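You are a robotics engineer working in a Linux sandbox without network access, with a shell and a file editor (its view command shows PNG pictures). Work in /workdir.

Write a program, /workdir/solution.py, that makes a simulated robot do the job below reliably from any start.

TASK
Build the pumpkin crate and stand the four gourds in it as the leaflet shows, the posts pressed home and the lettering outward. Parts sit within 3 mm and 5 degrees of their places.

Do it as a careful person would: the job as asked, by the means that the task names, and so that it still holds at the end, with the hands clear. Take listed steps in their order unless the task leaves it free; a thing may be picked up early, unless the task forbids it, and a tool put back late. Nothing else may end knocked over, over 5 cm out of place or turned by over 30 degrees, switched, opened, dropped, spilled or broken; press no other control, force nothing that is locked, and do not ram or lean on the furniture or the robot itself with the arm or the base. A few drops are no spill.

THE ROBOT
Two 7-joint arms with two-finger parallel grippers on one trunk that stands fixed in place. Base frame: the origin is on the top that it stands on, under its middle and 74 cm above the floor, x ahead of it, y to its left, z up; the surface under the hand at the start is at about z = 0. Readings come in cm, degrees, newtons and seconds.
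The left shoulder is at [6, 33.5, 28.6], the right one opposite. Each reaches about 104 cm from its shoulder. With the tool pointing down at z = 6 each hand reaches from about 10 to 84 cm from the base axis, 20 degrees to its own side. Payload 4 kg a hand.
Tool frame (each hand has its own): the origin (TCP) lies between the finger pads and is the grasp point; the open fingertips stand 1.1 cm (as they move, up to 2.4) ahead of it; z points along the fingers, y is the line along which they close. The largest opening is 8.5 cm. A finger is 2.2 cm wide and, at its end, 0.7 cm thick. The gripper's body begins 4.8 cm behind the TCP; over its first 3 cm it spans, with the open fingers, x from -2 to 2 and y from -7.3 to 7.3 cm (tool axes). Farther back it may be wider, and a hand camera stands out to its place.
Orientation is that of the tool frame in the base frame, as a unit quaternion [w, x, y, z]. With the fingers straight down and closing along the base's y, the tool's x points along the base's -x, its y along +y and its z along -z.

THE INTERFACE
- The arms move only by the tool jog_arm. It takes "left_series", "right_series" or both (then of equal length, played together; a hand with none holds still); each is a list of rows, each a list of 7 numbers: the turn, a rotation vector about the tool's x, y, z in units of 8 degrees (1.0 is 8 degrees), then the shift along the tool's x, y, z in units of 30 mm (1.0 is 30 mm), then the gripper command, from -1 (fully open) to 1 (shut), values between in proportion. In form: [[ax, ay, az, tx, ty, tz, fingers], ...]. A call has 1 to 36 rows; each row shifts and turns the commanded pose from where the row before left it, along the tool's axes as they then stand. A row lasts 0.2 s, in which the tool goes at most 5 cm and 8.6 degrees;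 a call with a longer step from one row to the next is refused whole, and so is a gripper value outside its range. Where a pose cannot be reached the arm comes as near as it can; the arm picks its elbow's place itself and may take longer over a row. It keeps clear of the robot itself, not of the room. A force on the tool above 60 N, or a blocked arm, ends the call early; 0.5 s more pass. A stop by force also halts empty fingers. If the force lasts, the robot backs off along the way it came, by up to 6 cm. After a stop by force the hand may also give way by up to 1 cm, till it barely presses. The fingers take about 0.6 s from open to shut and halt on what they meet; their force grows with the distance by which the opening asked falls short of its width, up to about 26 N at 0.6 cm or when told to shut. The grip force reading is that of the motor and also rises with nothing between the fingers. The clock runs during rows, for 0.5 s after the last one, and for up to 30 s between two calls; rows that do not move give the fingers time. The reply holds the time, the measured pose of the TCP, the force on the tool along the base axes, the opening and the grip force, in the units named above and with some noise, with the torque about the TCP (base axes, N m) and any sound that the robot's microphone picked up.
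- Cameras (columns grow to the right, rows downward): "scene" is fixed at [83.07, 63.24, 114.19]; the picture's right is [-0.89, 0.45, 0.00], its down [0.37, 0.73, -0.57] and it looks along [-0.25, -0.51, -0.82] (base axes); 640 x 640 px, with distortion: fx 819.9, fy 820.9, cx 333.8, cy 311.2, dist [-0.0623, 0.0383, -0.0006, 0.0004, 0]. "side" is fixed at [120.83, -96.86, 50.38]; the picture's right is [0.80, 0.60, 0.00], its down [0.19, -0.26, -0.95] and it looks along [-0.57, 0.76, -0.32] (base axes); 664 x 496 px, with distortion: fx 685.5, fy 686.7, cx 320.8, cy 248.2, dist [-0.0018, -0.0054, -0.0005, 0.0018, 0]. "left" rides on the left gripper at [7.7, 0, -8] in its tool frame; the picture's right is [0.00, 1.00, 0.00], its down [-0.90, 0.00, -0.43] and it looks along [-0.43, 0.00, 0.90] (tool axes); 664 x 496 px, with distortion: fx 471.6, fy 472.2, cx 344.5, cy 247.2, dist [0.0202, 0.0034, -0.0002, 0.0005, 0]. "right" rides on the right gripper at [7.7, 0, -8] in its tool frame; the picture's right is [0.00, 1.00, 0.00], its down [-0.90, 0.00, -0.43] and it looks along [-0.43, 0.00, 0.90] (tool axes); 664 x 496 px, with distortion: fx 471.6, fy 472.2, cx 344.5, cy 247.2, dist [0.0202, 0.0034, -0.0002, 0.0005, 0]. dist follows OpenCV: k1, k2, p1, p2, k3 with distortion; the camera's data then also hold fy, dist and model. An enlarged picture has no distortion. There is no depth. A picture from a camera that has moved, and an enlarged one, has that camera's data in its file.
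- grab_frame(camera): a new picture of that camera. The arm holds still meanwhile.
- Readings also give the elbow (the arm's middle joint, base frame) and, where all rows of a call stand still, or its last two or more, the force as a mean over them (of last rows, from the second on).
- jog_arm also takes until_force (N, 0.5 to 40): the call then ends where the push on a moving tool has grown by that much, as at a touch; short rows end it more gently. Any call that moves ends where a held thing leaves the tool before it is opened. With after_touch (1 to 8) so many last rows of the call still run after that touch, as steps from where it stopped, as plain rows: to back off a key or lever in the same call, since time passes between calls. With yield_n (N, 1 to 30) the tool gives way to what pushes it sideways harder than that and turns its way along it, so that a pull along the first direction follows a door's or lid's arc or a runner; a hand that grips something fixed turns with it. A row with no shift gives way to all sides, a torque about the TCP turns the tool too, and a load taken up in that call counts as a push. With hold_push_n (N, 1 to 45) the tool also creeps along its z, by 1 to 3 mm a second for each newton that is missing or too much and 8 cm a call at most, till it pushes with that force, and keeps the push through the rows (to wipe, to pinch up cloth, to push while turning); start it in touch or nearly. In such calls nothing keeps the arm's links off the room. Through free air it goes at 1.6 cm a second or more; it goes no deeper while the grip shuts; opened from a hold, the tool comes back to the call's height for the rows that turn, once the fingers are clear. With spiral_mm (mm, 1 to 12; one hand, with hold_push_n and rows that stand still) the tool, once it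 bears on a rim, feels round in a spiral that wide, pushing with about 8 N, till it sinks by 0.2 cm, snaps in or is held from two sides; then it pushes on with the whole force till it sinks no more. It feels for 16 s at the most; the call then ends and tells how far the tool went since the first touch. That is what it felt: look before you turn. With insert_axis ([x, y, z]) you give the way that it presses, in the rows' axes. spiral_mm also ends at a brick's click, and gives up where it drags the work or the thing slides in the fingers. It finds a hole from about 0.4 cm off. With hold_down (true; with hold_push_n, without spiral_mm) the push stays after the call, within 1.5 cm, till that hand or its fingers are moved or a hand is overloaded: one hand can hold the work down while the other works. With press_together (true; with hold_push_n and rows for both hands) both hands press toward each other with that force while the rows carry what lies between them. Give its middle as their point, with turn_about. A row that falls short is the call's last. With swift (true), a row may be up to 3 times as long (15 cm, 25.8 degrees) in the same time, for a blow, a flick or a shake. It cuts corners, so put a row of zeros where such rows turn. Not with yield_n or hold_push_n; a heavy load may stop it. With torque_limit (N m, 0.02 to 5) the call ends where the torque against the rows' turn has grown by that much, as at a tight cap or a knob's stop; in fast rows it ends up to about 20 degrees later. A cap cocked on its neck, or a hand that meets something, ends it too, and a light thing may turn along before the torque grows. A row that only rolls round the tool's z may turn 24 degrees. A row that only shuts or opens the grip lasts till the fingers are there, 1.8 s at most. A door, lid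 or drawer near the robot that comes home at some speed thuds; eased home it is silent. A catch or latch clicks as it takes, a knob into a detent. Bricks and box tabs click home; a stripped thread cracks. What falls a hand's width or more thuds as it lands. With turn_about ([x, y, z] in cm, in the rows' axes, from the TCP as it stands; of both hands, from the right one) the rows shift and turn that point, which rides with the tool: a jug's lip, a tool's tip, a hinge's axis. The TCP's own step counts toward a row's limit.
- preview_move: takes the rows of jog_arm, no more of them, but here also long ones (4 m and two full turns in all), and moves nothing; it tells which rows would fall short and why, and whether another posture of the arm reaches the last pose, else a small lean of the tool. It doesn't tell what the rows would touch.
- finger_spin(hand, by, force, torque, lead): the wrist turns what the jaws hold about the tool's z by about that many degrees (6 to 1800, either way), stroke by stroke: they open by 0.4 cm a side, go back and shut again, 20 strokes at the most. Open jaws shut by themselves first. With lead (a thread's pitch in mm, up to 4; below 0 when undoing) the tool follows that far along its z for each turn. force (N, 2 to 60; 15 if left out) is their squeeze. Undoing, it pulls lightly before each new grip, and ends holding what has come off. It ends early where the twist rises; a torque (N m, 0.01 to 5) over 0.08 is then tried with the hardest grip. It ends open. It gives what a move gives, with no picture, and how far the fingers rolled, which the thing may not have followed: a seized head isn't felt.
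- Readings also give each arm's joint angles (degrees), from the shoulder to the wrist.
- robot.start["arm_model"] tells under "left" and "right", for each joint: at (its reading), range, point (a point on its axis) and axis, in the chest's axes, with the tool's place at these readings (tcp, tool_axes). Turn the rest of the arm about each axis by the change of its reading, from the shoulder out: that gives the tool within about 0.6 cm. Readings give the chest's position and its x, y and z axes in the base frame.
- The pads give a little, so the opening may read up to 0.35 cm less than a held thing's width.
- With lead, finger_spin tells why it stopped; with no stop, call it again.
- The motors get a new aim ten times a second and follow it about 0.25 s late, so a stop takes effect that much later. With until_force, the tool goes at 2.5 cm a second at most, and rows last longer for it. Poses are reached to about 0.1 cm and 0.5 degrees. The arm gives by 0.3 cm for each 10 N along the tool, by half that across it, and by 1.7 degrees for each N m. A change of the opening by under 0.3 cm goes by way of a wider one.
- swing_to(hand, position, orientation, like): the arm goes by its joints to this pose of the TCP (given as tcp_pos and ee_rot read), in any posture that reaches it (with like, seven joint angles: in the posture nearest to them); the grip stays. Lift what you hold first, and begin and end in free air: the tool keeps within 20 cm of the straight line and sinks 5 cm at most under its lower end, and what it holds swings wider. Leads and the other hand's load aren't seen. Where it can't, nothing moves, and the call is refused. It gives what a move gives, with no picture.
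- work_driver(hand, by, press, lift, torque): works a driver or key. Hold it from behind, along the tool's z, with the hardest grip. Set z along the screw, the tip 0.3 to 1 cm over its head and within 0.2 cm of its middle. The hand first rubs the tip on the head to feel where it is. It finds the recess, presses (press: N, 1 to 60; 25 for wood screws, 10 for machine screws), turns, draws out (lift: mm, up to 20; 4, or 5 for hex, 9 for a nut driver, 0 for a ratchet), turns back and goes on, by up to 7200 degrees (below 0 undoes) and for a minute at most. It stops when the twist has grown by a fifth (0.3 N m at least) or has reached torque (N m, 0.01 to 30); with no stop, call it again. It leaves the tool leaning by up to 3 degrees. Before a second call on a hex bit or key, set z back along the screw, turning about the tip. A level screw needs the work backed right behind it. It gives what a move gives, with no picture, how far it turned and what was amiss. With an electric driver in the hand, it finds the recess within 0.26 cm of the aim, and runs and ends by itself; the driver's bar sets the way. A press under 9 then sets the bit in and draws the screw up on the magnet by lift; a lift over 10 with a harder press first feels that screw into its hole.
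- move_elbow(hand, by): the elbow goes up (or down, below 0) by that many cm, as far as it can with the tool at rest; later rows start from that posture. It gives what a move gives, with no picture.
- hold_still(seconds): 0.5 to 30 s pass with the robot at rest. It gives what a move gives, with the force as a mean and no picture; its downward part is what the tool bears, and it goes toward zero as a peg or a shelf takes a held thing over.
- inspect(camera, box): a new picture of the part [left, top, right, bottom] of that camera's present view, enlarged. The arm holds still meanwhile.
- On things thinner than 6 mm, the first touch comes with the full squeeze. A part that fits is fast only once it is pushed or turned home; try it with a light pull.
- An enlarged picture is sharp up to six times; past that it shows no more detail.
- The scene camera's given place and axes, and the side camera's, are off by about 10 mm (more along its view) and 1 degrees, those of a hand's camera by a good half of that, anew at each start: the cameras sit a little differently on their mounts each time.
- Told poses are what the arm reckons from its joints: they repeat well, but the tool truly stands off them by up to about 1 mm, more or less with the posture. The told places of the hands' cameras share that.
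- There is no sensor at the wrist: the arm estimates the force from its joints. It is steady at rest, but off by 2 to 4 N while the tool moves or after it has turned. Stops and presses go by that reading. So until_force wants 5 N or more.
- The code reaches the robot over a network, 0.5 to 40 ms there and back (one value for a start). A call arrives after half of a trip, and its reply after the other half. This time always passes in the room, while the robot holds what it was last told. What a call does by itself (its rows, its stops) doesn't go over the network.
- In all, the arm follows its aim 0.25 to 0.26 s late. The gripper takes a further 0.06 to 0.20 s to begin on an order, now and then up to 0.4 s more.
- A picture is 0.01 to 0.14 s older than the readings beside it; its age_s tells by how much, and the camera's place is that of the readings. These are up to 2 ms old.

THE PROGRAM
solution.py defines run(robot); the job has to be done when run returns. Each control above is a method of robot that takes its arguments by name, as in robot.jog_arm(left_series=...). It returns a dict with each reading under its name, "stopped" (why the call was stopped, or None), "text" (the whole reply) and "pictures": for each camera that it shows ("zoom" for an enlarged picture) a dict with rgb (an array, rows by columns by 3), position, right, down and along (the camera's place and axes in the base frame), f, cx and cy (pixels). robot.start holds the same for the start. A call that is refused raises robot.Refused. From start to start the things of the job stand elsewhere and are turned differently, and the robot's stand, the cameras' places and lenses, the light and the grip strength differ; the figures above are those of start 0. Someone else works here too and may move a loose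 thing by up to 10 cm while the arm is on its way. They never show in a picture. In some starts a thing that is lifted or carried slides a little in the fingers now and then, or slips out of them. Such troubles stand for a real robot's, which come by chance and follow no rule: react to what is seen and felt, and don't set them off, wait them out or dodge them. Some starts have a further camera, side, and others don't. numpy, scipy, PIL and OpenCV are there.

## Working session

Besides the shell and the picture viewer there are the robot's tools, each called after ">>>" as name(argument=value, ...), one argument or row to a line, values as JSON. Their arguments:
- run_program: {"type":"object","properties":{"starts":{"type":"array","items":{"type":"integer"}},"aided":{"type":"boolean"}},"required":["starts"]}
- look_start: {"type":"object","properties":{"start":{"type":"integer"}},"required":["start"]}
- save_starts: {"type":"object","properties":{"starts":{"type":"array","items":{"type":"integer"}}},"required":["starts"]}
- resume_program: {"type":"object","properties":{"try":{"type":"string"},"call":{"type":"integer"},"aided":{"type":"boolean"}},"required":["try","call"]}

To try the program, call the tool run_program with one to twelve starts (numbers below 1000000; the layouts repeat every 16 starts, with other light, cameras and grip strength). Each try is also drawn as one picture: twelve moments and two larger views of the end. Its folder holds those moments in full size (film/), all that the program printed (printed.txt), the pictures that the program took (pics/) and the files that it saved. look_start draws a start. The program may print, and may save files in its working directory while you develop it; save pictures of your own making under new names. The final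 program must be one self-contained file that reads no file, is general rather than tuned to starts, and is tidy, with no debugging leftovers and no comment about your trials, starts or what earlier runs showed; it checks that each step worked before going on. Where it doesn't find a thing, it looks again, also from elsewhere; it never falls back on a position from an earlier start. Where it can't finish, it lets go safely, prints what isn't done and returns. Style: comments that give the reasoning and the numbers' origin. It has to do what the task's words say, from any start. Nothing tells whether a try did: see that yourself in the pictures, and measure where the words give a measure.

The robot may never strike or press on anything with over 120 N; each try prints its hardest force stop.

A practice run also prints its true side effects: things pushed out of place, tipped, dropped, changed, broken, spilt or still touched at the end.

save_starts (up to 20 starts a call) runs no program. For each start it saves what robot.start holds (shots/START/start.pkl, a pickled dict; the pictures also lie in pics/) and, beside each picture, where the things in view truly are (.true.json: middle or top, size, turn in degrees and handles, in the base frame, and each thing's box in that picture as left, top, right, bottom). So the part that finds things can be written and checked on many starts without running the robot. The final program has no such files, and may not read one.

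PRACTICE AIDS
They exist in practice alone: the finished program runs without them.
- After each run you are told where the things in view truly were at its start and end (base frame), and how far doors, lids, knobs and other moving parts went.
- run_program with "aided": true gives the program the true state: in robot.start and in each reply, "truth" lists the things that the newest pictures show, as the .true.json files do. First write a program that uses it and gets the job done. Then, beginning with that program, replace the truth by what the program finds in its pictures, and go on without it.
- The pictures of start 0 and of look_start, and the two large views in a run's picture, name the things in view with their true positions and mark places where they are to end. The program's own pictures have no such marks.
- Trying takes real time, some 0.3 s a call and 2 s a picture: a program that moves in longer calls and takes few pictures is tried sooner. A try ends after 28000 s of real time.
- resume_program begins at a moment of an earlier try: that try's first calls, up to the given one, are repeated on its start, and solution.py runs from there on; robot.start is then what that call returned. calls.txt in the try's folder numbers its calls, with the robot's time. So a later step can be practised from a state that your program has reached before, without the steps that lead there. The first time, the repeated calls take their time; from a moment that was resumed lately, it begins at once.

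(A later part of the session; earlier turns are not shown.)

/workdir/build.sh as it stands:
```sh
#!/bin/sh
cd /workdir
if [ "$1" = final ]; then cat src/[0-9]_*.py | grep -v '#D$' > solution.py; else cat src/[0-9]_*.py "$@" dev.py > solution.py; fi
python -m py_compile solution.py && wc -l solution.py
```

```bash
cd /workdir && sed -n 330,674p src/1_vision.py; cat src/2_search.py
```

```text
    grids = [np.meshgrid(*(np.linspace(a, b, int((b - a) / spacing) + 2) for a, b in zip(low, high)))
             for low, high in shape.boxes for spacing in [np.clip((high - low).min() / 5, 0.4, 1.0)]]
    return np.vstack([np.stack(grid, -1).reshape(-1, 3) for grid in grids])


class Relief:
    """How high the known things stand over each spot of the table, with their
    sides widened by a margin."""

    CELL, CORNER, SIZE = 0.1, np.array([0, -80]), np.array([900, 1600])

    def __init__(self, things, margin):
        heights = np.zeros(self.SIZE[::-1], np.float32)
        tops = [apply(T, top) for shape, T in things for top in shape.tops()]
        for top in sorted(tops, key=lambda top: top[:, 2].max()):
            cv2.fillConvexPoly(heights, self.cells(top).astype(np.int32), top[:, 2].max())
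        width = 2 * round(margin / self.CELL) + 1
        self.heights = cv2.dilate(heights, cv2.getStructuringElement(cv2.MORPH_ELLIPSE, (width, width)))

    def cells(self, points):
        return np.clip(np.rint((points[..., :2] - self.CORNER) / self.CELL), 0, self.SIZE - 1).astype(int)

    def over(self, points):
        """How far each point lies above it."""
        cells = self.cells(points)
        return points[..., 2] - self.heights[cells[..., 1], cells[..., 0]]

    def hits(self, eye, rays):
        """Where rays that go down from the eye meet it; no part is over 11 cm high."""
        points = eye + rays[:, None] * ((np.linspace(11, 0, 111) - eye[2]) / rays[:, 2:])[..., None]
        return points[np.arange(len(rays)), (self.over(points) < 0.05).argmax(1)]


# ---------------------------------------------------------------- pictures


class View:
    """A picture with its camera's pose: `told` as given, `camera` as calibrated."""

    def __init__(self, picture):
        self.rgb = picture["rgb"].astype(np.float32)
        self.told = np.eye(4)
        axes = np.column_stack([picture[k] for k in ("right", "down", "along")])
        self.told[:3, :3] = Rotation.from_matrix(axes).as_matrix()
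        self.told[:3, 3] = picture["position"]
        self.focal = np.array([picture["f"], picture.get("fy", picture["f"])])
        self.centre = np.array([picture["cx"], picture["cy"]])
        self.dist = np.array(picture.get("dist", np.zeros(5)), float)
        self.size = np.array(self.rgb.shape[1::-1])
        self.camera = self.told
        self.tool = None      # the tool's pose, for a hand's camera
        self.in_front = []    # (shape, pose) of what hides the scene: the fingers

    @property
    def eye(self):
        return self.camera[:3, 3]

    def pixels(self, local):
        """Pixels of points given in the camera's frame."""
        xy = np.clip(local[..., :2] / np.maximum(local[..., 2:], 0.1), -3, 3)
        x, y = xy[..., 0], xy[..., 1]
        k1, k2, p1, p2, k3 = self.dist
        r2 = x * x + y * y
        radial = 1 + r2 * (k1 + r2 * (k2 + r2 * k3))
        bent = np.stack([x * radial + 2 * p1 * x * y + p2 * (r2 + 2 * x * x),
                         y * radial + p1 * (r2 + 2 * y * y) + 2 * p2 * x * y], -1)
        return bent * self.focal + self.centre

    def project(self, points):
        return self.pixels(apply(inv(self.camera), points))

    def rays(self, pixels):
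        K = np.array([[self.focal[0], 0, self.centre[0]], [0, self.focal[1], self.centre[1]], [0, 0, 1]])
        xy = cv2.undistortPoints(np.array(pixels, float).reshape(-1, 1, 2), K, self.dist)[:, 0]
        return unit(np.c_[xy, np.ones(len(xy))]) @ self.camera[:3, :3].T

    def on_plane(self, pixels, height):
        rays = self.rays(pixels)
        return self.eye + rays * ((height - self.eye[2]) / rays[:, 2:])

    def inside(self, pixels, margin=3):
        return np.all((pixels >= margin) & (pixels <= self.size - 1 - margin), axis=-1)

    def sample(self, pixels, image=None):
        at = pixels.astype(np.float32).reshape(len(pixels), -1, 2)
        image = self.rgb if image is None else image
        got = cv2.remap(image, at, None, cv2.INTER_LINEAR, borderMode=cv2.BORDER_REPLICATE)
        return got.reshape(pixels.shape[:-1] + image.shape[2:])

    def tint(self, colour):
        """For each pixel how far it has this colour: 0 for wood, 1 for the paint."""
        light = np.log(cv2.GaussianBlur(self.rgb, (0, 0), 1.0) + 6)
        chroma = light[..., [0, 2]] - light[..., [1]]
        # Wood fills most of every picture, so it is the reference against colour casts.
        bright = light.mean(2) > np.percentile(light.mean(2), 40)
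        chroma -= np.median(chroma[bright], axis=0)
        paint = np.array(PAINTS[colour])
        along = chroma @ paint / (paint @ paint)
        aside = np.abs(chroma @ (paint[::-1] * [1, -1])) / (paint @ paint)
        return (along - np.maximum(aside - 0.3, 0)).astype(np.float32)

    def silhouette(self, colour, shrink):
        """A smaller view that shows this colour dark and all else light."""
        small = copy.copy(self)
        light = 220 - 170 * np.clip((self.tint(colour) - 0.25) / 0.5, 0, 1)
        light = cv2.resize(light, None, fx=1 / shrink, fy=1 / shrink, interpolation=cv2.INTER_AREA)
        small.rgb = np.dstack([cv2.GaussianBlur(light, (0, 0), 0.7)] * 3)
        small.size = np.array(light.shape[::-1])
        small.focal, small.centre = self.focal / shrink, (self.centre + 0.5) / shrink - 0.5
        return small

    def hidden(self, points, things):
        hidden = np.zeros(len(points), bool)
        for shape, T in list(things) + self.in_front:
            hidden |= shape.hides(T, self.eye, points)
        return hidden


class Outline:
    """The edge points of a shape that a view should show, and how strong an edge
    the picture has at each distance across them."""

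    STEP = 0.5  # pixels between the readings across an edge

    def __init__(self, view, shape, T, others, reach):
        e = shape.edges_from(apply(inv(T), view.eye))
        point, tangent, face1, face2, rim = e[:, :3], e[:, 3:6], e[:, 6:9], e[:, 9:12], e[:, 12] > 0
        ray = unit(point - apply(inv(T), view.eye))
        facing1, facing2 = -(ray * face1).sum(1), -(ray * face2).sum(1)
        across = unit(np.cross(tangent, ray))
        across *= np.sign((across * np.where(rim[:, None], -face2, face1 + face2)).sum(1))[:, None]
        # Where a face is seen nearly edge on, its two edges merge; keep the outer one.
        crease = ~rim & (np.minimum(facing1, facing2) > 0)
        keep = np.where(rim, facing1, np.maximum(facing1, facing2)) > 0.02
        keep &= ~crease | (np.minimum(facing1, facing2) > 0.2)
        # A rounded edge shows its outline where the ray grazes the rounding.
        bulge = np.where(crease[:, None], unit(face1 + face2), across)
        inward = (face1 + face2) / np.maximum(1 + (face1 * face2).sum(1, keepdims=True), 1)
        rounded = point + ~rim[:, None] * shape.bevel * (bulge - inward)
        clear = apply(T, point + 0.03 * np.where(rim[:, None], face1, face1 + face2))
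        keep &= ~view.hidden(clear, [(shape, T)])
        depth = np.linalg.norm(clear - view.eye, axis=1, keepdims=True)
        aside = 2.5 * depth / view.focal[0] * (across @ T[:3, :3].T)
        for side in (1, -1):
            keep &= ~view.hidden(clear + side * aside, others)
        at = view.project(apply(T, rounded))
        along = view.project(apply(T, rounded + 0.1 * tangent)) - at
        # An edge that points at the camera has no length in the picture.
        keep &= view.inside(at) & (np.linalg.norm(along, axis=1) > 0.02 * view.focal[0] / depth[:, 0])
        self.view, self.count = view, int(keep.sum())
        self.points, self.at, self.crease = rounded[keep], at[keep], crease[keep] & shape.faint_creases
        if not self.count:
            return
        along = unit(along[keep])
        self.normal = along[:, ::-1] * [1, -1]
        outward = view.project(apply(T, self.points + 0.05 * across[keep])) - self.at
        self.normal *= np.sign((self.normal * outward).sum(1))[:, None]
        self.offsets = np.arange(-reach - 1, reach + 1.01, self.STEP)
        grid = (self.at[:, None, None] + self.offsets[:, None, None] * self.normal[:, None, None]
                + np.array([-1.2, 0, 1.2])[:, None] * along[:, None, None])
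        profile = view.sample(grid).mean(2)
        change = profile[:, 4:] - profile[:, :-4]
        level = (profile[:, 4:] + profile[:, :-4]).mean(2) / 2 + 15
        self.offsets = self.offsets[2:-2]
        self.slope = np.where(rim[keep, None], np.maximum(change.mean(2), 0), np.sqrt((change ** 2).mean(2)))
        contrast = self.slope / level
        # Grain and noise change the brightness by up to about 5 % over 2 px.
        self.strength = contrast ** 2 / (contrast ** 2 + 0.1 ** 2)

    def misses(self, T, camera=None):
        """How far each point lies across its edge, in pixels, with the shape at T."""
        camera = self.view.camera if camera is None else camera
        return ((self.view.pixels(apply(inv(camera) @ T, self.points)) - self.at) * self.normal).sum(1)

    def peaks(self):
        """For each point the offset of the likeliest edge, and its weight."""
        s = self.slope
        top = np.zeros(s.shape, bool)
        top[:, 1:-1] = (s[:, 1:-1] >= s[:, :-2]) & (s[:, 1:-1] > s[:, 2:])
        nearness = 1 / (1 + (self.offsets / self.offsets[-1]) ** 2)
        best = np.clip((top * s * nearness).argmax(1), 1, s.shape[1] - 2)
        rows = np.arange(self.count)
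        a, b, c = s[rows, best - 1], s[rows, best], s[rows, best + 1]
        fraction = np.clip(0.5 * (a - c) / np.minimum(a - 2 * b + c, -1e-6), -1, 1)
        weight = top[rows, best] * self.strength[rows, best] * np.where(self.crease, 0.3, 1.0)
        return self.offsets[best] + self.STEP * fraction, weight


class Fit:
    """A pose found in pictures, with the share and the number of the expected edge
    points that were there."""

    def __init__(self, T, share=0.0, count=0, outlines=()):
        self.T, self.share, self.count, self.outlines = T, share, count, outlines

    def good(self, share=0.5, count=30):
        return self.share >= share and self.count >= count


def best_of(fits):
    return max(fits, key=lambda found: found.count * found.share)


def slopes(outlines, T, free):
    """Pixels across each edge point for a unit step in each free direction."""
    steps = 0.01 * np.eye(6)[free]
    return np.column_stack([np.concatenate([o.misses(T @ twist(d)) - o.misses(T) for o in outlines])
                            for d in steps]) / 0.01


def outlines_of(views, shape, T, others, reach):
    found = [Outline(view, shape, T, others, reach) for view in views]
    return [o for o in found if o.count]


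def capture(views, shape, T, span, others=()):
    """The best of a grid of poses within +-span (at most three of the six
    directions) of T. Summing over all points first keeps grain, shadows and
    neighbouring edges from leading the fine fit astray."""
    span = np.array(span, float)
    free = np.flatnonzero(span)
    outlines = outlines_of(views, shape, T, others, 1)
    if not outlines:
        return T
    swing = np.abs(slopes(outlines, T, free)) * span[free]
    reach = int(np.clip(np.percentile(swing.sum(1), 95) + 2, 3, 60))
    outlines = outlines_of(views, shape, T, others, reach)
    rate = slopes(outlines, T, free).astype(np.float32)
    strength = np.vstack([o.strength * np.where(o.crease, 0.5, 1.0)[:, None] for o in outlines])
    axes = [np.linspace(-s, s, 2 * int(np.clip(px / 1.2, 2, 14)) + 1)
            for s, px in zip(span[free], np.percentile(swing, 90, axis=0))]
    grid = np.stack(np.meshgrid(*axes), -1).reshape(-1, len(free)).astype(np.float32)
    column = np.rint((grid @ rate.T + reach) / Outline.STEP).astype(np.int32)
    score = strength[np.arange(len(rate)), np.clip(column, 0, strength.shape[1] - 1)].mean(1)
    step = np.zeros(6)
    step[free] = grid[np.argmax(score - 0.01 * ((grid / span[free]) ** 2).sum(1))]
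    return T @ twist(step)


def refine(views, shape, T, sigma, others=(), prior=None):
    """Robust least squares on the edge points. sigma says how far the pose may
    stray from the prior in each of its six directions; 0 locks a direction."""
    sigma = np.array(sigma, float)
    free = np.flatnonzero(sigma)
    prior = T if prior is None else prior
    for reach, scale in ((4, 1.5), (3, 0.8), (2, 0.5), (2, 0.4)):
        outlines = outlines_of(views, shape, T, others, reach)
        if sum(o.count for o in outlines) < 8:
            return Fit(T)
        offset, weight = map(np.concatenate, zip(*[o.peaks() for o in outlines]))
        rate = slopes(outlines, T, free)
        strayed = untwist(inv(prior) @ T)[free]
        step = np.zeros(len(free))
        for _ in range(6):
            miss = offset - rate @ step
            # Neighbouring points err alike, so each counts as one of 1 px error.
            w = weight / (1 + (miss / scale) ** 2)
            stiffness = rate.T @ (rate * w[:, None]) + np.diag(sigma[free] ** -2)
            step = np.linalg.solve(stiffness, rate.T @ (w * offset) - strayed / sigma[free] ** 2)
        T = T @ twist(step @ np.eye(6)[free])
    sharp = ~np.concatenate([o.crease for o in outlines])
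    there = (np.abs(miss) < 1.0) & (weight > 0.25) & sharp
    return Fit(T, there.sum() / max(sharp.sum(), 1), int(there.sum()), outlines)


def fit(views, shape, T, span, sigma, others=()):
    """A shape's pose near T, coarse to fine; others are the things that may hide it."""
    start = T
    for shrink in (1.0, 0.35):
        start = capture(views, shape, start, shrink * np.array(span), others)
    return refine(views, shape, start, sigma, others, prior=T)


def search_flat(view, shape, height, region, yaws):
    """Find a thing that lies flat by its rims alone, anywhere in region (x0, x1,
    y0, y1): lay the picture out as a map at the rims' height and correlate its
    brightness slopes with those expected. Returns the best pose."""
    cell = 0.2
    rims = shape.edges[shape.edges[:, 12] > 0]
    half = int(np.linalg.norm(rims[:, :2], axis=1).max() / cell) + 2
    xs, ys = (np.arange(low - half * cell, high + half * cell, cell) for low, high in (region[:2], region[2:]))
    ground = np.stack([*np.meshgrid(xs, ys), np.full((len(ys), len(xs)), height)], -1)
    at = view.project(ground)
    seen = view.inside(at) & ~view.hidden(ground.reshape(-1, 3), ()).reshape(at.shape[:2])
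    grey = np.log(cv2.GaussianBlur(view.rgb.mean(2), (0, 0), 0.9) + 15)
    slope = np.array(np.gradient(cv2.GaussianBlur(view.sample(at, grey), (0, 0), 0.8))[::-1])
    slope *= cv2.erode(seen.astype(np.uint8), np.ones((5, 5)))
    # Strong edges count no more than clear ones: 3 % a cell is more than grain.
    slope /= np.linalg.norm(slope, axis=0) + 0.03
    size = [fft.next_fast_len(n, True) for n in seen.shape]
    spectrum = fft.rfft2(slope.astype(np.float32), size)
    best = (-np.inf, None)
    for yaw in yaws:
        turn = pose(yaw=yaw)
        cells = np.rint(apply(turn, rims[:, :3])[:, :2] / cell).astype(int)
        pattern = np.zeros((*size, 2), np.float32)
        np.add.at(pattern, (-cells[:, 1], -cells[:, 0]), -apply(turn, rims[:, 9:12])[:, :2])
        score = fft.irfft2((spectrum * fft.rfft2(pattern.transpose(2, 0, 1))).sum(0), size)
        score = score[half:len(ys) - half, half:len(xs) - half]
        j, i = np.unravel_index(score.argmax(), score.shape)
        if score[j, i] > best[0]:
            best = (score[j, i], pose((xs[half + i], ys[half + j], height), yaw))
    return best[1]


def gourd_spots(view, colour, level, allowed):
    """The middles of the gourds of this colour. The picture is laid out as a map at the
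    level of their waists; allowed(points) says where to look."""
    cell = 0.25
    xs, ys = np.arange(25, 75, cell), np.arange(-50, 55, cell)
    ground = np.stack([*np.meshgrid(xs, ys), np.full((len(ys), len(xs)), level)], -1)
    at = view.project(ground)
    # Grey things, such as the fingers, come to half of the green paint's tint.
    painted = view.inside(at) & allowed(ground) & (view.sample(at, view.tint(colour)) > 0.7)
    cover = cv2.GaussianBlur(painted.astype(np.float32), (0, 0), 1.3 / cell)
    spots = []
    # A whole gourd covers 0.8 of that blur, half of one 0.55.
    while cover.max() > 0.5 and len(spots) < 4:
        spot = ground[np.unravel_index(cover.argmax(), cover.shape)]
        cover[np.linalg.norm(ground - spot, axis=-1) < 4.2] = 0
        spots.append(spot)
    return spots


def calibrate(views, poses, shape):
    """The camera's true place on its mount, from views of one thing that lies
    flat and still; poses are its free fits in each view. Returns the fix, the
    thing's pose and the worst view's mean miss in pixels."""
    data = []
    for view, T in zip(views, poses):
        outline = Outline(view, shape, T, (), 2)
        data.append((outline, *outline.peaks()))
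    first = pose((*poses[0][:2, 3], FLOOR_TOP), heading(poses[0]))

    def misses(x):
        T, fix = first @ pose((x[6], x[7], 0), x[8]), twist(x[:6])
        return [(o.misses(T, o.view.told @ fix) - offset) * np.sqrt(weight) for o, offset, weight in data]

    def all_misses(x):
        return np.concatenate(misses(x) + [0.5 * x[:6]])  # the mount is within 1 cm and 1 degree or so

    x = least_squares(all_misses, np.zeros(9), loss="soft_l1").x
    x = least_squares(all_misses, x, loss="cauchy", f_scale=0.5).x
    worst = max(np.abs(m).sum() / np.sqrt(d[2]).sum() for m, d in zip(misses(x), data))
    return twist(x[:6]), first @ pose((x[6], x[7], 0), x[8]), worst


# ---------------------------------------------------------------- searching for a fallen part


SEEN = []  #D
class EdgeMap:
    """The straight edges in a view: as a list of end points, and as maps of how
    near each pixel is to an edge of each direction."""

    DIRECTIONS = 16

    def __init__(self, view):
        self.view = view
        # In red, the teal paint stands out from the wood as well as shade does.
        red = cv2.GaussianBlur(view.rgb[..., 0], (0, 0), 0.6)
        self.light = np.log(red + 15)
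        red = np.clip(255 * (red / np.percentile(red, 99)) ** 0.7, 0, 255).astype(np.uint8)
        self.ends = cv2.createLineSegmentDetector(quant=1.2).detect(red)[0].reshape(-1, 2, 2).astype(float)
        columns, rows = np.meshgrid(*(np.arange(0, n, 4) for n in view.size))
        beyond_fingers = view.eye + 20 * view.rays(np.c_[columns.ravel(), rows.ravel()])
        covered = view.hidden(beyond_fingers, ()).reshape(rows.shape)
        self.open = ~ndimage.binary_dilation(covered, iterations=2)
        sides = self.sides()
        clear = (self.lengths() > 7) & (np.abs(self.steps(sides).mean(1)) > 0.04)  # above the noise
        self.keep(clear & self.shows(sides).all(2).any(1))

    def keep(self, chosen):
        self.ends = self.ends[chosen]

    def lengths(self):
        return np.linalg.norm(self.ends[:, 1] - self.ends[:, 0], axis=1)

    def sides(self):
        """Pairs of pixels along each edge, one on either side of it."""
        across = 1.7 * unit(self.ends[:, 1:] - self.ends[:, :1])[..., ::-1] * [1, -1]
        along = along_lines(self.ends, 8)[:, 1:-1]
        return np.stack([along + across, along - across], 2)

    def steps(self, sides):
        """The relative change of brightness within each pair."""
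        return self.view.sample(sides, self.light) @ [1, -1]

    def shows(self, pixels):
        x, y = np.moveaxis(np.clip(pixels, 0, self.view.size - 1).astype(int) // 4, -1, 0)
        return self.view.inside(pixels) & self.open[y, x]

    def explained(self, maps, relief):
        """Which edges are grain, shadows or marks on the known things: laid on the relief,
        they show in the other pictures too, and no worse than a plate's thickness higher."""
        sides, eye = self.sides(), self.view.eye
        ground = relief.hits(eye, self.view.rays(sides)).reshape(*sides.shape[:3], 3)
        own, likeness = self.steps(sides).mean(1, keepdims=True), []
        for points in (ground, ground + (eye - ground) * THICKNESS / (eye - ground)[..., 2:]):
            total, seen = 0, 1e-3
            for other in set(maps) - {self}:
                at = other.view.project(points)
                shown = other.shows(at).all(2)
                total += np.clip((shown * other.steps(at) / own).mean(1), 0, 0.9 * shown.mean(1))
                seen += shown.mean(1)
            likeness.append(total / seen)
        on_leaflet = (ground[..., 0] < LEAFLET_FOOT).all((1, 2))
        return on_leaflet | (likeness[0] > np.maximum(0.55, likeness[1] - 0.05))

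    def direction(self, way):
        return np.arctan2(way[..., 1], way[..., 0]) / np.pi * self.DIRECTIONS

    def draw(self):
        """Make the maps; they fade out 2.5 px from an edge."""
        self.maps = np.zeros((self.DIRECTIONS, *self.view.size[::-1]), np.float32)
        direction = self.direction(self.ends[:, 1] - self.ends[:, 0])
        strong = np.abs(self.steps(self.sides()).mean(1)) > 0.12  # more than grain
        for k in range(self.DIRECTIONS):
            near = np.abs(wrap(direction - k, self.DIRECTIONS)) <= 1
            for edges, worth in ((near, 0.7), (near & strong, 1.0)):
                blank = np.ones(self.maps.shape[1:], np.uint8)
                cv2.polylines(blank, list(np.rint(self.ends[edges]).astype(np.int32)), False, 0)
                distance = np.minimum(cv2.distanceTransform(blank, cv2.DIST_L2, 3), 99)
                self.maps[k] = np.maximum(self.maps[k], worth / (1 + (distance / 2.5) ** 2) ** 1.5)

    def support(self, points, tangents):
        """How well the picture bears out edge points in the room: above 0 for, below 0
        against, 0 for those that are out of sight or seen end on."""
        at = self.view.project(points)
        way = self.view.project(points + tangents) - at
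        x, y = np.moveaxis(np.rint(np.clip(at, 0, self.view.size - 1)).astype(int), -1, 0)
        weight = self.shows(at) * np.minimum(np.linalg.norm(way, axis=-1) / 10, 1)
        return weight * (self.maps[np.rint(self.direction(way)).astype(int) % self.DIRECTIONS, y, x] - 0.25)


def along_lines(lines, count=10):
    return lines[:, :1] + np.linspace(0, 1, count)[:, None] * (lines[:, 1:] - lines[:, :1])


def line_support(lines, maps):
    return sum(m.support(along_lines(lines), (lines[:, 1:] - lines[:, :1]) / 2).mean(1) for m in maps)


def lift_edges(own, maps):
    """Each long edge of one picture as a line in the room: it is crossed with the edges
    of the other pictures, and the crossing that all of them bear out best is kept.
    Returns the edges' numbers and the lines' end points."""
    numbers, lines = [], []
    long = np.flatnonzero(own.lengths() > 14)
    rays = own.view.rays(own.ends[long]).reshape(-1, 2, 3)
    for other in maps:
        if other is own:
            continue
        theirs = other.view.rays(other.ends[other.lengths() > 14]).reshape(-1, 2, 3)
        planes = unit(np.cross(theirs[:, 0], theirs[:, 1]))
        cut = np.einsum("aex,bx->abe", rays, planes)
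        a, b = np.nonzero((np.abs(cut) > 0.08).all(-1))  # flatter cuts tell no depth
        depth = (planes[b] @ (other.view.eye - own.view.eye))[:, None] / cut[a, b]
        ends = own.view.eye + rays[a] * depth[..., None]
        middle = unit(ends.mean(1) - other.view.eye)
        overlap = (middle[:, None] * theirs[b]).sum(-1).min(1) > (theirs[b, 0] * theirs[b, 1]).sum(-1)
        keep = overlap & ((ends[..., 2] > -0.4) & (ends[..., 2] < 16)).all(1)
        numbers.append(long[a[keep]])
        lines.append(ends[keep])
    numbers, lines = np.concatenate(numbers), np.concatenate(lines)
    order = np.argsort(-line_support(lines, maps))
    best = order[np.unique(numbers[order], return_index=True)[1]]
    return numbers[best], lines[best]


def poses_on_line(line, edges, step):
    """The poses that lay one of a shape's edges, given by their ends, along the line,
    rolled about it from level in steps of so many degrees."""
    def frame(a, b):
        x, y, _ = b - a
        return pose((a + b) / 2, np.degrees(np.arctan2(y, x)), slant(unit(b - a)) - 90)

    rolls = np.array([pose(roll=angle) for angle in range(0, 360, step)])
    poses = []
    for ends, (a, b) in itertools.product((line, line[::-1]), np.array(edges, float)):
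        play = max(np.linalg.norm(b - a) - np.linalg.norm(line[1] - line[0]), 0) / 2 + 0.3
        start, back = frame(*ends), inv(frame(a, b))
        poses += [start @ pose((x, 0, 0)) @ rolls @ back for x in np.linspace(-play, play, int(play / 0.18) + 2)]
    return np.concatenate(poses)


def search_edges(views, shape, long_edges, things):
    """The likeliest poses of a straight-edged part that may lie anywhere and any way up.
    Edges that belong to the known things are left out."""
    maps = [EdgeMap(view) for view in views]
    exact, relief = Relief(things, 0), Relief(things, 0.5)
    for own in maps:
        own.keep(~own.explained(maps, exact))
        own.draw()
    found = []
    for own, (numbers, lines) in zip(maps, [lift_edges(own, maps) for own in maps]):
        known = (relief.over(along_lines(lines)) < 0.3).mean(1) > 0.7
        own.keep(~np.isin(np.arange(len(own.ends)), numbers[known]))
        own.draw()
        found.append(lines[~known])
    lines = np.concatenate(found)
    # A line's own picture gives it a support of up to 0.75, so only what is over that counts.
    lengths = np.linalg.norm(lines[:, 1] - lines[:, 0], axis=1)
    worth = np.maximum(line_support(lines, maps) - 0.8, 0) * lengths.clip(0, 8)
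    edges = shape.edges[np.linspace(0, len(shape.edges) - 1, 80).astype(int)]
    chosen = []
    while len(chosen) < 14 and (worth > 0).any():
        line = lines[worth.argmax()]
        worth[np.linalg.norm(np.cross(lines - line[0], unit(line[1] - line[0])), axis=-1).max(1) < 0.4] = 0
        chosen.append(line)
    SEEN.append(chosen)  #D

    def likeliest(poses):
        turns = poses[:, :3, :3].transpose(0, 2, 1)
        points, tangents, face1, face2 = (edges[:, k:k + 3] @ turns for k in (0, 3, 6, 9))
        points += poses[:, None, :3, 3]
        shows = (exact.over(points) > -0.3) * np.where((face1 + face2)[..., 2] > -0.5, 1, 0.3)
        score = -10.0 * (points[..., 2] < -0.3).sum(1)
        for m in maps:
            facing = np.maximum(*(((m.view.eye - points) * face).sum(-1) for face in (face1, face2))) > 0
            score += (m.support(points, tangents) * facing * shows).sum(1)
        return score.max(), poses[score.argmax()]

    def improved(T):
        """A short edge gives its direction only roughly, so poses round about are tried."""
        for size in (1, 1, 0.6, 0.6, 0.3):
            steps = size * scatter.normal(size=(120, 6)) * [0.3, 0.3, 0.4, 6, 5, 3]
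            score, T = likeliest(np.array([T] + [T @ about(middle, twist(step)) for step in steps]))
        return score, T

    scatter, middle = np.random.default_rng(0), edges[:, :3].mean(0)
    # Stray edges can pass for those of a tilted part, so level poses get their own turn.
    tilted = [improved(likeliest(poses_on_line(line, long_edges, 10))[1]) for line in chosen]
    level = [likeliest(poses_on_line(line, long_edges, 90)) for line in chosen]
    best = [pair for found in (tilted, level) for pair in sorted(found, key=lambda pair: -pair[0])[:4]]
    return [T for score, T in best if score > 0]


def search_gourd(views, colour, middle, others, relief):
    """Poses to try for a gourd that may stand or lie anywhere near middle: its waist is
    where all views show its colour and no known thing is."""
    cell = 0.6
    across = np.arange(-24, 24, cell)
    grid = np.stack(np.meshgrid(middle[0] + across, middle[1] + across, np.arange(-4, 16, cell)), -1)
    points = grid.reshape(len(grid), -1, 3)
    seen, painted = [], []
    for view in views:
        at = view.project(points)
        seen.append(view.inside(at).ravel())
        painted.append(seen[-1] & (view.sample(at, view.tint(colour)) > 0.65).ravel())
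    points = points.reshape(-1, 3)
    solid = np.sum(painted, 0) >= 2
    left, votes = np.flatnonzero(solid), 0
    for view, inside, paint in zip(views, seen, painted):
        clear = inside[left] & ~view.hidden(points[left], others)
        solid[left[clear & ~paint[left]]] = False
        votes += clear
    solid[left[votes < 2]] = False
    cover = ndimage.gaussian_filter(solid.reshape(grid.shape[:3]).astype(np.float32), 1.5 / cell)
    cover[relief.over(grid) < 1.5] = 0
    if cover.max() < 0.25:
        return []
    waist = grid[np.unravel_index(cover.argmax(), cover.shape)]
    turns = [(0, 0)] + [(yaw, 45) for yaw in range(0, 360, 60)] + [(yaw, 90) for yaw in range(0, 180, 30)]
    return [pose(waist, yaw, pitch) @ pose(-GourdShape.WAIST * UP) for yaw, pitch in turns]


def fit_fallen(views, shape, T, others, nudges=()):
    """Fit all six directions. Edges that run side by side are easily mistaken for each
    other, so the fit is begun again after each of the nudges."""
    def settle(T):
        for _ in range(2):
            found = refine(views, shape.upper(T), T, [1, 1, 1, 10, 10, 10], others)
            T = found.T
        return found

    found = settle(T)
    for nudge in nudges:
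        found = best_of([found, settle(found.T @ nudge)])
    return found
```

```bash
cd /workdir && rm -rf src_v5c && cp -r src src_v5c && ./build.sh drop.py
```

```text
2378 solution.py
```

>>> run_program(
  starts=[123,126,121,124],
  aided=true,
)

```text
start 123: the program ran to its end; ended at 2071 s after 954 calls; force stops 0; side effects: none; picture: runs/022_start123/film.png
truly, at the start (base frame, cm): crate floor middle [45.2, 10.0, 0.9], turned 106.0 degrees; plain slat middle [64.2, -19.5, 2.0], turned 89.0 degrees; lettered slat middle [54.2, -19.3, 2.0], turned 89.0 degrees; crate end panel middle [44.2, -19.1, 3.5], turned 89.0 degrees; plain slat middle [59.2, -19.4, 2.0], turned 89.0 degrees; lettered slat middle [49.2, -19.2, 2.0], turned 89.0 degrees; crate end panel middle [39.2, -19.0, 3.5], turned 89.0 degrees; resin gourd middle [49.7, 30.4, 6.0], turned 92.0 degrees; resin gourd middle [49.3, 39.4, 6.0], turned 162.0 degrees; resin gourd middle [41.2, 30.1, 6.0], turned -128.0 degrees; resin gourd middle [40.8, 39.1, 6.0], turned -58.0 degrees; grooved corner post middle [64.2, 31.0, 4.6], turned 92.0 degrees; grooved corner post middle [63.8, 40.0, 4.6], turned 92.0 degrees; grooved corner post middle [57.7, 30.7, 4.6], turned 92.0 degrees; grooved corner post middle [57.3, 39.7, 4.6], turned 92.0 degrees; crate post board middle [52.0, 35.0, 0.9], turned 92.0 degrees
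truly, at the end (base frame, cm): crate floor middle [45.2, 10.1, 0.9], turned 106.0 degrees; plain slat middle [39.6, 8.5, 3.3], turned 106.0 degrees; lettered slat middle [39.5, 8.5, 6.3], turned -74.0 degrees; crate end panel middle [42.4, 19.6, 4.8], turned -164.0 degrees; plain slat middle [50.7, 11.7, 3.3], turned 106.0 degrees; lettered slat middle [50.7, 11.7, 6.3], turned 106.0 degrees; crate end panel middle [47.9, 0.7, 4.8], turned -164.0 degrees; resin gourd middle [43.7, 5.2, 5.5], turned 109.0 degrees; resin gourd middle [49.0, 6.8, 5.5], turned -177.0 degrees; resin gourd middle [41.4, 13.5, 5.5], turned -114.0 degrees; resin gourd middle [46.5, 15.0, 5.5], turned -41.0 degrees; grooved corner post middle [48.0, 21.1, 4.6], turned -164.0 degrees; grooved corner post middle [36.9, 17.9, 4.6], turned 106.0 degrees; grooved corner post middle [53.5, 2.3, 4.6], turned 106.0 degrees; grooved corner post middle [42.3, -0.9, 4.6], turned -75.0 degrees; crate post board middle [52.0, 35.0, 0.9], turned 92.0 degrees
Setback: the left arm was dropped on purpose
Setback: the left arm was stopped in row 8 (left hand): the held thing left the tool; the commanded pose is now the measured one
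Setback: the left arm was stopped (left hand): the held thing left the tool; the commanded pose is now the measured one
Setback: the board on the left was not found
Setback: the board on the left was not found
Setback: the right arm was dropped on purpose
Setback: the right arm was dropped on purpose
Setback: the green gourd touched down 7.0 cm too soon
Done: the crate is built and the gourds stand in it.

start 126: the program ran to its end; ended at 3225 s after 1365 calls; force stops 0; side effects: none; picture: runs/022_start126/film.png
truly, at the start (base frame, cm): crate floor middle [44.4, 0.6, 0.9], turned 78.0 degrees; plain slat middle [63.1, -26.2, 2.0], turned 89.0 degrees; lettered slat middle [53.1, -26.1, 2.0], turned 89.0 degrees; crate end panel middle [43.1, -25.9, 3.5], turned 89.0 degrees; plain slat middle [58.1, -26.1, 2.0], turned 89.0 degrees; lettered slat middle [48.1, -26.0, 2.0], turned 89.0 degrees; crate end panel middle [38.1, -25.8, 3.5], turned 89.0 degrees; resin gourd middle [51.6, 24.8, 6.0], turned 90.0 degrees; resin gourd middle [51.7, 33.9, 6.0], turned 160.0 degrees; resin gourd middle [43.2, 24.9, 6.0], turned -130.0 degrees; resin gourd middle [43.2, 33.9, 6.0], turned -60.0 degrees; grooved corner post middle [66.1, 24.8, 4.6], turned 90.0 degrees; grooved corner post middle [66.2, 33.8, 4.6], turned 90.0 degrees; grooved corner post middle [59.6, 24.9, 4.6], turned 90.0 degrees; grooved corner post middle [59.7, 33.9, 4.6], turned 90.0 degrees; slotted slat board middle [50.6, -26.0, 0.8], turned 89.0 degrees
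truly, at the end (base frame, cm): crate floor middle [44.5, 0.7, 0.9], turned 78.0 degrees; plain slat middle [38.8, 1.9, 3.3], turned 78.0 degrees; lettered slat middle [38.8, 1.9, 6.3], turned -102.0 degrees; crate end panel middle [46.5, 10.3, 4.8], turned 168.0 degrees; plain slat middle [50.2, -0.5, 3.3], turned 78.0 degrees; lettered slat middle [50.2, -0.5, 6.3], turned 78.0 degrees; crate end panel middle [42.4, -8.9, 4.8], turned 168.0 degrees; resin gourd middle [41.0, -3.0, 5.5], turned 153.0 degrees; resin gourd middle [46.3, -4.1, 5.5], turned 151.0 degrees; resin gourd middle [42.8, 5.4, 5.5], turned -142.0 degrees; resin gourd middle [48.0, 4.4, 5.5], turned -72.0 degrees; grooved corner post middle [52.2, 9.1, 4.6], turned 78.0 degrees; grooved corner post middle [40.8, 11.5, 4.6], turned 78.0 degrees; grooved corner post middle [48.1, -10.1, 4.6], turned 78.0 degrees; grooved corner post middle [36.8, -7.7, 4.6], turned -102.0 degrees; crate post board middle [54.2, 29.4, 0.9], turned 90.0 degrees
Setback: the left arm was dropped on purpose
Setback: the post was not found
Setback: the post lies where the fingers can't get at it
Setback: the post lies where the fingers can't get at it
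Setback: the post lies where the fingers can't get at it
Setback: the fingers closed to 0.0 cm on the post
Setback: the right arm was dropped on purpose
Setback: the right arm was stopped in row 3 (right hand): the arm was blocked (upper arm on something outside); the commanded pose is now the measured one
Setback: the left arm was dropped on purpose
Setback: the orange gourd could not be stood up
Done: the crate is built and the gourds stand in it.

start 121: the program ran to its end; ended at 2456 s after 1106 calls; force stops 0; side effects: none; picture: runs/022_start121/film.png
truly, at the start (base frame, cm): crate floor middle [47.9, -2.9, 0.9], turned 94.0 degrees; plain slat middle [62.8, -28.9, 2.0], turned 87.0 degrees; lettered slat middle [52.9, -28.3, 2.0], turned 87.0 degrees; crate end panel middle [42.9, -27.8, 3.5], turned 87.0 degrees; plain slat middle [57.8, -28.6, 2.0], turned 87.0 degrees; lettered slat middle [47.9, -28.1, 2.0], turned 87.0 degrees; crate end panel middle [37.9, -27.5, 3.5], turned 87.0 degrees; resin gourd middle [50.6, 19.9, 6.0], turned 97.0 degrees; resin gourd middle [49.6, 28.9, 6.0], turned 167.0 degrees; resin gourd middle [42.2, 19.0, 6.0], turned -123.0 degrees; resin gourd middle [41.1, 27.9, 6.0], turned -53.0 degrees; grooved corner post middle [65.0, 21.6, 4.6], turned 97.0 degrees; grooved corner post middle [63.9, 30.6, 4.6], turned 97.0 degrees; grooved corner post middle [58.5, 20.9, 4.6], turned 97.0 degrees; grooved corner post middle [57.5, 29.8, 4.6], turned 97.0 degrees; slotted slat board middle [50.4, -28.2, 0.8], turned 87.0 degrees
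truly, at the end (base frame, cm): crate floor middle [43.5, -1.1, 0.9], turned 77.0 degrees; plain slat middle [37.8, 0.2, 3.3], turned 77.0 degrees; lettered slat middle [37.9, 0.1, 6.3], turned -103.0 degrees; crate end panel middle [45.6, 8.4, 4.8], turned 167.0 degrees; plain slat middle [49.2, -2.4, 3.3], turned 77.0 degrees; lettered slat middle [53.6, 34.5, 2.1], turned -127.0 degrees; crate end panel middle [41.3, -10.6, 4.8], turned 167.0 degrees; resin gourd middle [39.8, -4.7, 5.5], turned -44.0 degrees; resin gourd middle [45.2, -5.9, 5.5], turned 159.0 degrees; resin gourd middle [41.8, 3.6, 5.5], turned -136.0 degrees; resin gourd middle [47.0, 2.5, 5.5], turned -65.0 degrees; grooved corner post middle [51.3, 7.2, 4.7], turned 79.0 degrees; grooved corner post middle [40.0, 9.7, 4.6], turned 78.0 degrees; grooved corner post middle [47.0, -12.0, 4.6], turned 78.0 degrees; grooved corner post middle [35.7, -9.4, 4.6], turned 77.0 degrees; slotted slat board middle [50.3, -28.3, 0.8], turned 87.0 degrees
Setback: the left arm was dropped on purpose
Setback: the right arm was dropped on purpose
Setback: the end panel could not be stood up
Setback: the right arm was dropped on purpose
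Setback: the left arm was dropped on purpose
Setback: the fingers closed to 5.73 cm on the orange gourd
Setback: the orange gourd could not be stood up
Setback: the fingers met something on the way to the orange gourd
Setback: the fingers met something on the way to the orange gourd
Done: the crate is built and the gourds stand in it.

start 124: the program ran to its end; ended at 1304 s after 651 calls; force stops 0; side effects: none; picture: runs/022_start124/film.png
truly, at the start (base frame, cm): crate floor middle [46.5, -3.9, 0.9], turned 66.0 degrees; plain slat middle [62.7, -31.6, 2.0], turned 86.0 degrees; lettered slat middle [52.8, -30.8, 2.0], turned 86.0 degrees; crate end panel middle [42.8, -30.0, 3.5], turned 86.0 degrees; plain slat middle [57.7, -31.2, 2.0], turned 86.0 degrees; lettered slat middle [47.8, -30.4, 2.0], turned 86.0 degrees; crate end panel middle [37.8, -29.7, 3.5], turned 86.0 degrees; resin gourd middle [48.5, 20.0, 6.0], turned 90.0 degrees; resin gourd middle [48.5, 29.0, 6.0], turned 160.0 degrees; resin gourd middle [40.0, 20.0, 6.0], turned -130.0 degrees; resin gourd middle [40.0, 29.0, 6.0], turned -60.0 degrees; grooved corner post middle [63.0, 20.0, 4.6], turned 90.0 degrees; grooved corner post middle [63.0, 29.0, 4.6], turned 90.0 degrees; grooved corner post middle [56.5, 20.0, 4.6], turned 90.0 degrees; grooved corner post middle [56.5, 29.0, 4.6], turned 90.0 degrees; slotted slat board middle [50.3, -30.6, 0.8], turned 86.0 degrees
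truly, at the end (base frame, cm): crate floor middle [46.5, -3.6, 0.9], turned 66.0 degrees; plain slat middle [41.2, -1.3, 3.3], turned 66.0 degrees; lettered slat middle [41.2, -1.3, 6.3], turned -114.0 degrees; crate end panel middle [50.5, 5.4, 4.8], turned 156.0 degrees; plain slat middle [51.8, -5.9, 3.3], turned 66.0 degrees; lettered slat middle [51.8, -5.9, 6.3], turned 66.0 degrees; crate end panel middle [42.5, -12.6, 4.8], turned -24.0 degrees; resin gourd middle [42.3, -6.5, 5.5], turned 66.0 degrees; resin gourd middle [47.3, -8.7, 5.5], turned 137.0 degrees; resin gourd middle [45.9, 1.3, 5.5], turned -154.0 degrees; resin gourd middle [50.7, -0.7, 5.5], turned -137.0 degrees; grooved corner post middle [55.8, 3.0, 4.6], turned 66.0 degrees; grooved corner post middle [45.2, 7.7, 4.6], turned 66.0 degrees; grooved corner post middle [47.9, -14.9, 4.6], turned 66.0 degrees; grooved corner post middle [37.2, -10.3, 4.6], turned 66.0 degrees; slotted slat board middle [50.0, -30.6, 0.8], turned 85.0 degrees
Setback: the left arm was dropped on purpose
Setback: the right arm was dropped on purpose
Setback: the right arm was dropped on purpose
Setback: the left arm was dropped on purpose
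Done: the crate is built and the gourds stand in it.
```

```bash
cd /workdir && cat lg.sh && grep -nE "WALL|DROPPED|Setback|LOCATE|TRUTH|TAKE|DRAG|TURN|ASIDE|seated|GOURD|POST|plan" runs/022_start121/log.txt | cut -c1-200 | head -150
```

```text
#!/bin/sh
# lg.sh tag pattern lines : the log from the first line that matches
sed 's/np.float64(\([^)]*\))/\1/g' runs/$(echo $1 | sed s/_/_start/)/log.txt | awk "/$2/{f=1} f" | grep -v -e 'slid' -e 'swing' -e ' crate \[' -e lettering -e ' board ' -e ' off ' -e align | cut -c1-190 | head -$3
1:[0]    plan {2: 2, 4: 6, 6: 35, 11: 20}
13:[36] POST [-9.8 -5.8] 0
29:[57] POST [-9.8  5.8] 0
45:[78] POST [ 9.8 -5.8] 0
52:[88]    DROPPED [64.98 21.53  9.79]
53:[88] Setback: the left arm was dropped on purpose
56:[98]    ASIDE [50.84 39.16  3.13] 0.2 1.9294773140695813 2.2 [-0.2  0.7  0.5]
65:[115]    TRUTH miss [-0.01 -0.06  0.01] tilt 0
66:[115]    LOCATE post [50.84 39.14  6.53] at [50.89 39.14  4.61] tilt 0 0.93 1138
70:[116] POST [ 9.8 -5.8] 0
94:[143] POST [9.8 5.8] 0
111:[165] WALL end panel [9.8 0.  0. ]
117:[178]    DROPPED [ 42.88 -27.85  15.12]
118:[178] Setback: the right arm was dropped on purpose
128:[199]    TRUTH miss [ 0.04 -0.05 -0.  ] tilt 23
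129:[199]    LOCATE end panel [ 42.88 -27.84  13.68] at [ 41.84 -27.75   3.8 ] tilt 23 0.87 602
134:[200]    DRAG 250 0.15513513513513513 [ 41.84 -27.75   6.5 ] 0.0 [1.   1.73 0.  ]
145:[224]    TRUTH miss [ 0.02 -0.    0.02] tilt 10
146:[224]    LOCATE end panel [ 42.84 -26.01   3.8 ] at [ 42.42 -27.7    3.52] tilt 170 0.85 506
151:[225]    DRAG 280 0.40513513513513516 [ 42.42 -27.7    6.22] 0.0 [-0.52 -1.93  0.  ]
162:[250]    TRUTH miss [13.2   2.62  0.89] tilt 10
163:[250]    LOCATE end panel [ 41.9  -29.64   3.52] at [ 55.6  -25.18   4.39] tilt 91 0.58 196
170:[260]    TRUTH miss [ 0.02 -0.03  0.02] tilt 10
171:[260]    LOCATE end panel [ 58 -32   0] at [ 42.42 -27.83   3.52] tilt 170 0.86 599
178:[270]    TRUTH miss [ 0.06 -0.04 -0.  ] tilt 10
179:[270]    LOCATE end panel [ 42.42 -27.83   3.52] at [ 42.46 -27.84   3.5 ] tilt 169 0.86 517
184:[271]    DRAG 280 0.40513513513513516 [ 42.46 -27.84   6.2 ] 0.0 [ 1.   -1.73  0.  ]
195:[296]    TRUTH miss [ 0.04 -0.04  0.03] tilt 0
196:[296]    LOCATE end panel [ 43.46 -29.57   3.5 ] at [ 42.94 -28.04   3.53] tilt 1 0.85 521
201:[297]    TAKE [0.  0.  4.4] lean 0 0.6 tool [ 42.95 -28.04   4.93] [86.95  0.    0.05  0.  ]
208:[311]    ASIDE [ 44.32 -27.88   1.55] 0.1 0.04736898450431326 0.6 [1.4 0.9 1.6]
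211:[321] Setback: the end panel could not be stood up
221:[340]    TRUTH miss [0.03 0.01 0.05] tilt 0
222:[340]    LOCATE end panel [ 44.31 -27.88   4.55] at [ 44.33 -27.89   4.55] tilt 0 0.87 575
226:[341] WALL end panel [9.8 0.  0. ]
251:[376]     seated [ 0.06 -0.01]
252:[376] WALL end panel [-9.8  0.   0. ]
277:[409]     seated [-0.01 -0.04]
278:[409] WALL slat [0.  5.8 0. ]
293:[432]    DROPPED [42.17 -3.59 12.94]
294:[432] Setback: the right arm was dropped on purpose
304:[454]    TRUTH miss [-0.07 -0.45 -0.03] tilt 0
305:[454]    LOCATE slat [42.16 -3.59 10.99] at [42.13 -3.95  3.27] tilt 5 0.94 471
312:[458]     seated [-0.02 -0.01]
313:[458] WALL slat [ 0.  -5.8  0. ]
338:[491]     seated [-0.02 -0.04]
339:[491] WALL teal slat [0.  5.8 3. ]
365:[524]     seated [ 0.04 -0.01]
366:[524] WALL teal slat [ 0.  -5.8  3. ]
392:[557]     seated [-0.03 -0.02]
394:[559] GOURD green gourd [-4.3 -2.7]
407:[579] GOURD orange gourd [-4.3  2.7]
413:[591]    DROPPED [46.44 -3.97 16.85]
414:[591] Setback: the left arm was dropped on purpose
423:[609]    TRUTH miss [ 1.36 -1.01 -1.9 ] tilt 54
424:[609]    LOCATE orange gourd [46.62 -3.96 15.7 ] at [51.59  2.11  3.4 ] tilt 105 0.45 76
428:[610]    TAKE [-0.68  0.01  3.48] lean 75 6.757873147258799 tool [51.68  2.15  4.08] [-100.   -0.    0.    0.]
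433:[618] Setback: the fingers closed to 5.73 cm on the orange gourd
442:[637]    TRUTH miss [-0.4  -0.59  0.85] tilt 70
443:[637]    LOCATE orange gourd [51.59  2.11  3.4 ] at [50.91  2.23  4.71] tilt 44 0.42 76
447:[638]    TAKE [-0.45 -0.16  6.52] lean 20 4.7 tool [51.69  3.9   7.27] [-99.43  -9.81 -23.01   0.  ]
454:[651]    ASIDE [50.77 39.02  9.97] 0.1 9.965291861305754 0.6 [-2.1  0.6  0.6]
463:[671]    TRUTH miss [ 9.66 11.13  8.12] tilt 0
464:[671]    LOCATE orange gourd [50.77 39.02 13.37] at [50.77 39.02 13.37] tilt 0 0.0 0
471:[681]    TRUTH miss [ 9.66 11.13  8.12] tilt 0
472:[681]    LOCATE orange gourd [58 32  0] at [50.77 39.02 13.37] tilt 0 0.0 0
479:[691]    TRUTH miss [ 9.66 11.13  8.12] tilt 0
480:[691]    LOCATE orange gourd [42 32  0] at [50.77 39.02 13.37] tilt 0 0.0 0
487:[701]    TRUTH miss [-0.22 -0.17 -0.19] tilt 89
488:[701]    LOCATE orange gourd [58 10  0] at [47.08  2.79  3.94] tilt 100 0.5 97
495:[711]    TRUTH miss [ 0.1  -0.13  0.23] tilt 89
496:[711]    LOCATE orange gourd [47.08  2.79  3.94] at [47.41  2.82  4.26] tilt 92 0.5 125
501:[712]    DRAG 95 0.4366666666666667 [47.41  2.82  9.01] 0.0 [-1.73 -1.    0.  ]
511:[735]    TRUTH miss [-0.4  -0.22  0.37] tilt 92
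512:[735]    LOCATE orange gourd [45.68  1.82  4.26] at [46.8   2.46  4.23] tilt 87 0.38 83
519:[745]    TRUTH miss [ 0.07 -0.08  0.42] tilt 92
520:[745]    LOCATE orange gourd [42 10  0] at [47.12  2.57  4.34] tilt 92 0.43 112
527:[755]    TRUTH miss [ 0.11 -0.1   0.36] tilt 92
528:[755]    LOCATE orange gourd [47.12  2.57  4.34] at [47.16  2.56  4.32] tilt 95 0.5 129
533:[756]    DRAG 95 0.54 [47.16  2.56  9.07] 0.0 [-1.04 -3.86  0.  ]
544:[779]    TRUTH miss [ 0.1  -0.11  0.41] tilt 91
545:[779]    LOCATE orange gourd [47.16  2.56  4.32] at [47.14  2.54  4.31] tilt 90 0.51 130
550:[780]    DRAG 95 0.5866666666666668 [47.14  2.54  9.06] 45.00000000000001 [-1.93 -0.52  0.  ]
555:[794] Setback: the orange gourd could not be stood up
564:[811]    TRUTH miss [-0.06 -0.03  0.24] tilt 95
565:[811]    LOCATE orange gourd [45.21  2.03  4.31] at [45.58  2.72  4.11] tilt 88 0.49 102
569:[812]    TAKE [-2.1   0.    3.38] lean 88 4.793995973664813 tool [45.57  2.62  6.21] [-90.  -0.   0.   0.]
576:[826]    ASIDE [55.8  40.92  2.81] 87.8 1.4599999999999995 4.72 [ 0.1 -0.7  0.9]
584:[850]    TRUTH miss [1.62 0.03 0.07] tilt 93
585:[850]    LOCATE orange gourd [52.41 41.17  2.94] at [52.78 42.    2.28] tilt 83 0.57 171
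589:[851]    TAKE [0.   0.   3.52] lean 70 4.7 tool [52.66 41.99  2.27] [-177.27    0.01   26.75    0.  ]
593:[859] Setback: the fingers met something on the way to the orange gourd
603:[880]    TRUTH miss [1.64 0.05 0.06] tilt 93
604:[880]    LOCATE orange gourd [52.78 42.    2.28] at [52.79 42.02  2.28] tilt 84 0.57 172
608:[881]    TAKE [0.   0.   3.45] lean 85 4.7 tool [52.74 42.02  2.28] [-177.78   -0.     11.05    0.  ]
615:[903]    ASIDE [49.22 41.24  2.43] 84.8 -0.79 4.76 [ 2.6 -1.8  0.6]
624:[924]    TRUTH miss [-0.02  0.05  0.04] tilt 93
625:[924]    LOCATE orange gourd [52.61 41.22  2.74] at [53.16 41.3   2.49] tilt 102 0.5 150
629:[925]    TAKE [0.   0.   3.45] lean 85 4.7 tool [53.21 41.31  2.48] [11.98  0.04 16.78  0.  ]
633:[934] Setback: the fingers met something on the way to the orange gourd
643:[955]    TRUTH miss [-1.72 -0.11 -0.32] tilt 93
644:[955]    LOCATE orange gourd [53.16 41.3   2.49] at [52.77 41.22  1.52] tilt 52 0.35 104
651:[965]    TRUTH miss [-0.06  0.1  -0.08] tilt 93
652:[965]    LOCATE orange gourd [58 32  0] at [53.1  41.43  2.26] tilt 93 0.64 193
659:[975]    TRUTH miss [-1.79 -0.13 -0.24] tilt 93
660:[975]    LOCATE orange gourd [53.1  41.43  2.26] at [52.71 41.25  1.61] tilt 53 0.35 106
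667:[985]    TRUTH miss [-0.08  0.11 -0.01] tilt 93
668:[985]    LOCATE orange gourd [42 32  0] at [53.07 41.44  2.3 ] tilt 91 0.62 142
675:[995]    TRUTH miss [-0.04  0.09 -0.04] tilt 93
676:[995]    LOCATE orange gourd [53.07 41.44  2.3 ] at [53.12 41.4   2.32] tilt 95 0.59 176
680:[996]    TAKE [-1.32  0.    5.  ] lean 70 4.7 tool [54.81 41.59  3.51] [ 6.42  0.02 24.66  0.  ]
687:[1011]    ASIDE [50.82 39.17  0.2 ] 0.1 0.20263482230670604 4.72 [-1.4 -0.6  1.2]
696:[1032]    TRUTH miss [ 0.01  0.03 -0.09] tilt 0
697:[1032]    LOCATE orange gourd [50.82 39.16  3.6 ] at [50.69 39.17  3.36] tilt 4 0.62 186
701:[1033] GOURD orange gourd [-4.3  2.7]
713:[1055] GOURD orange gourd [ 4.3 -2.7]
725:[1075] GOURD green gourd [4.3 2.7]
```

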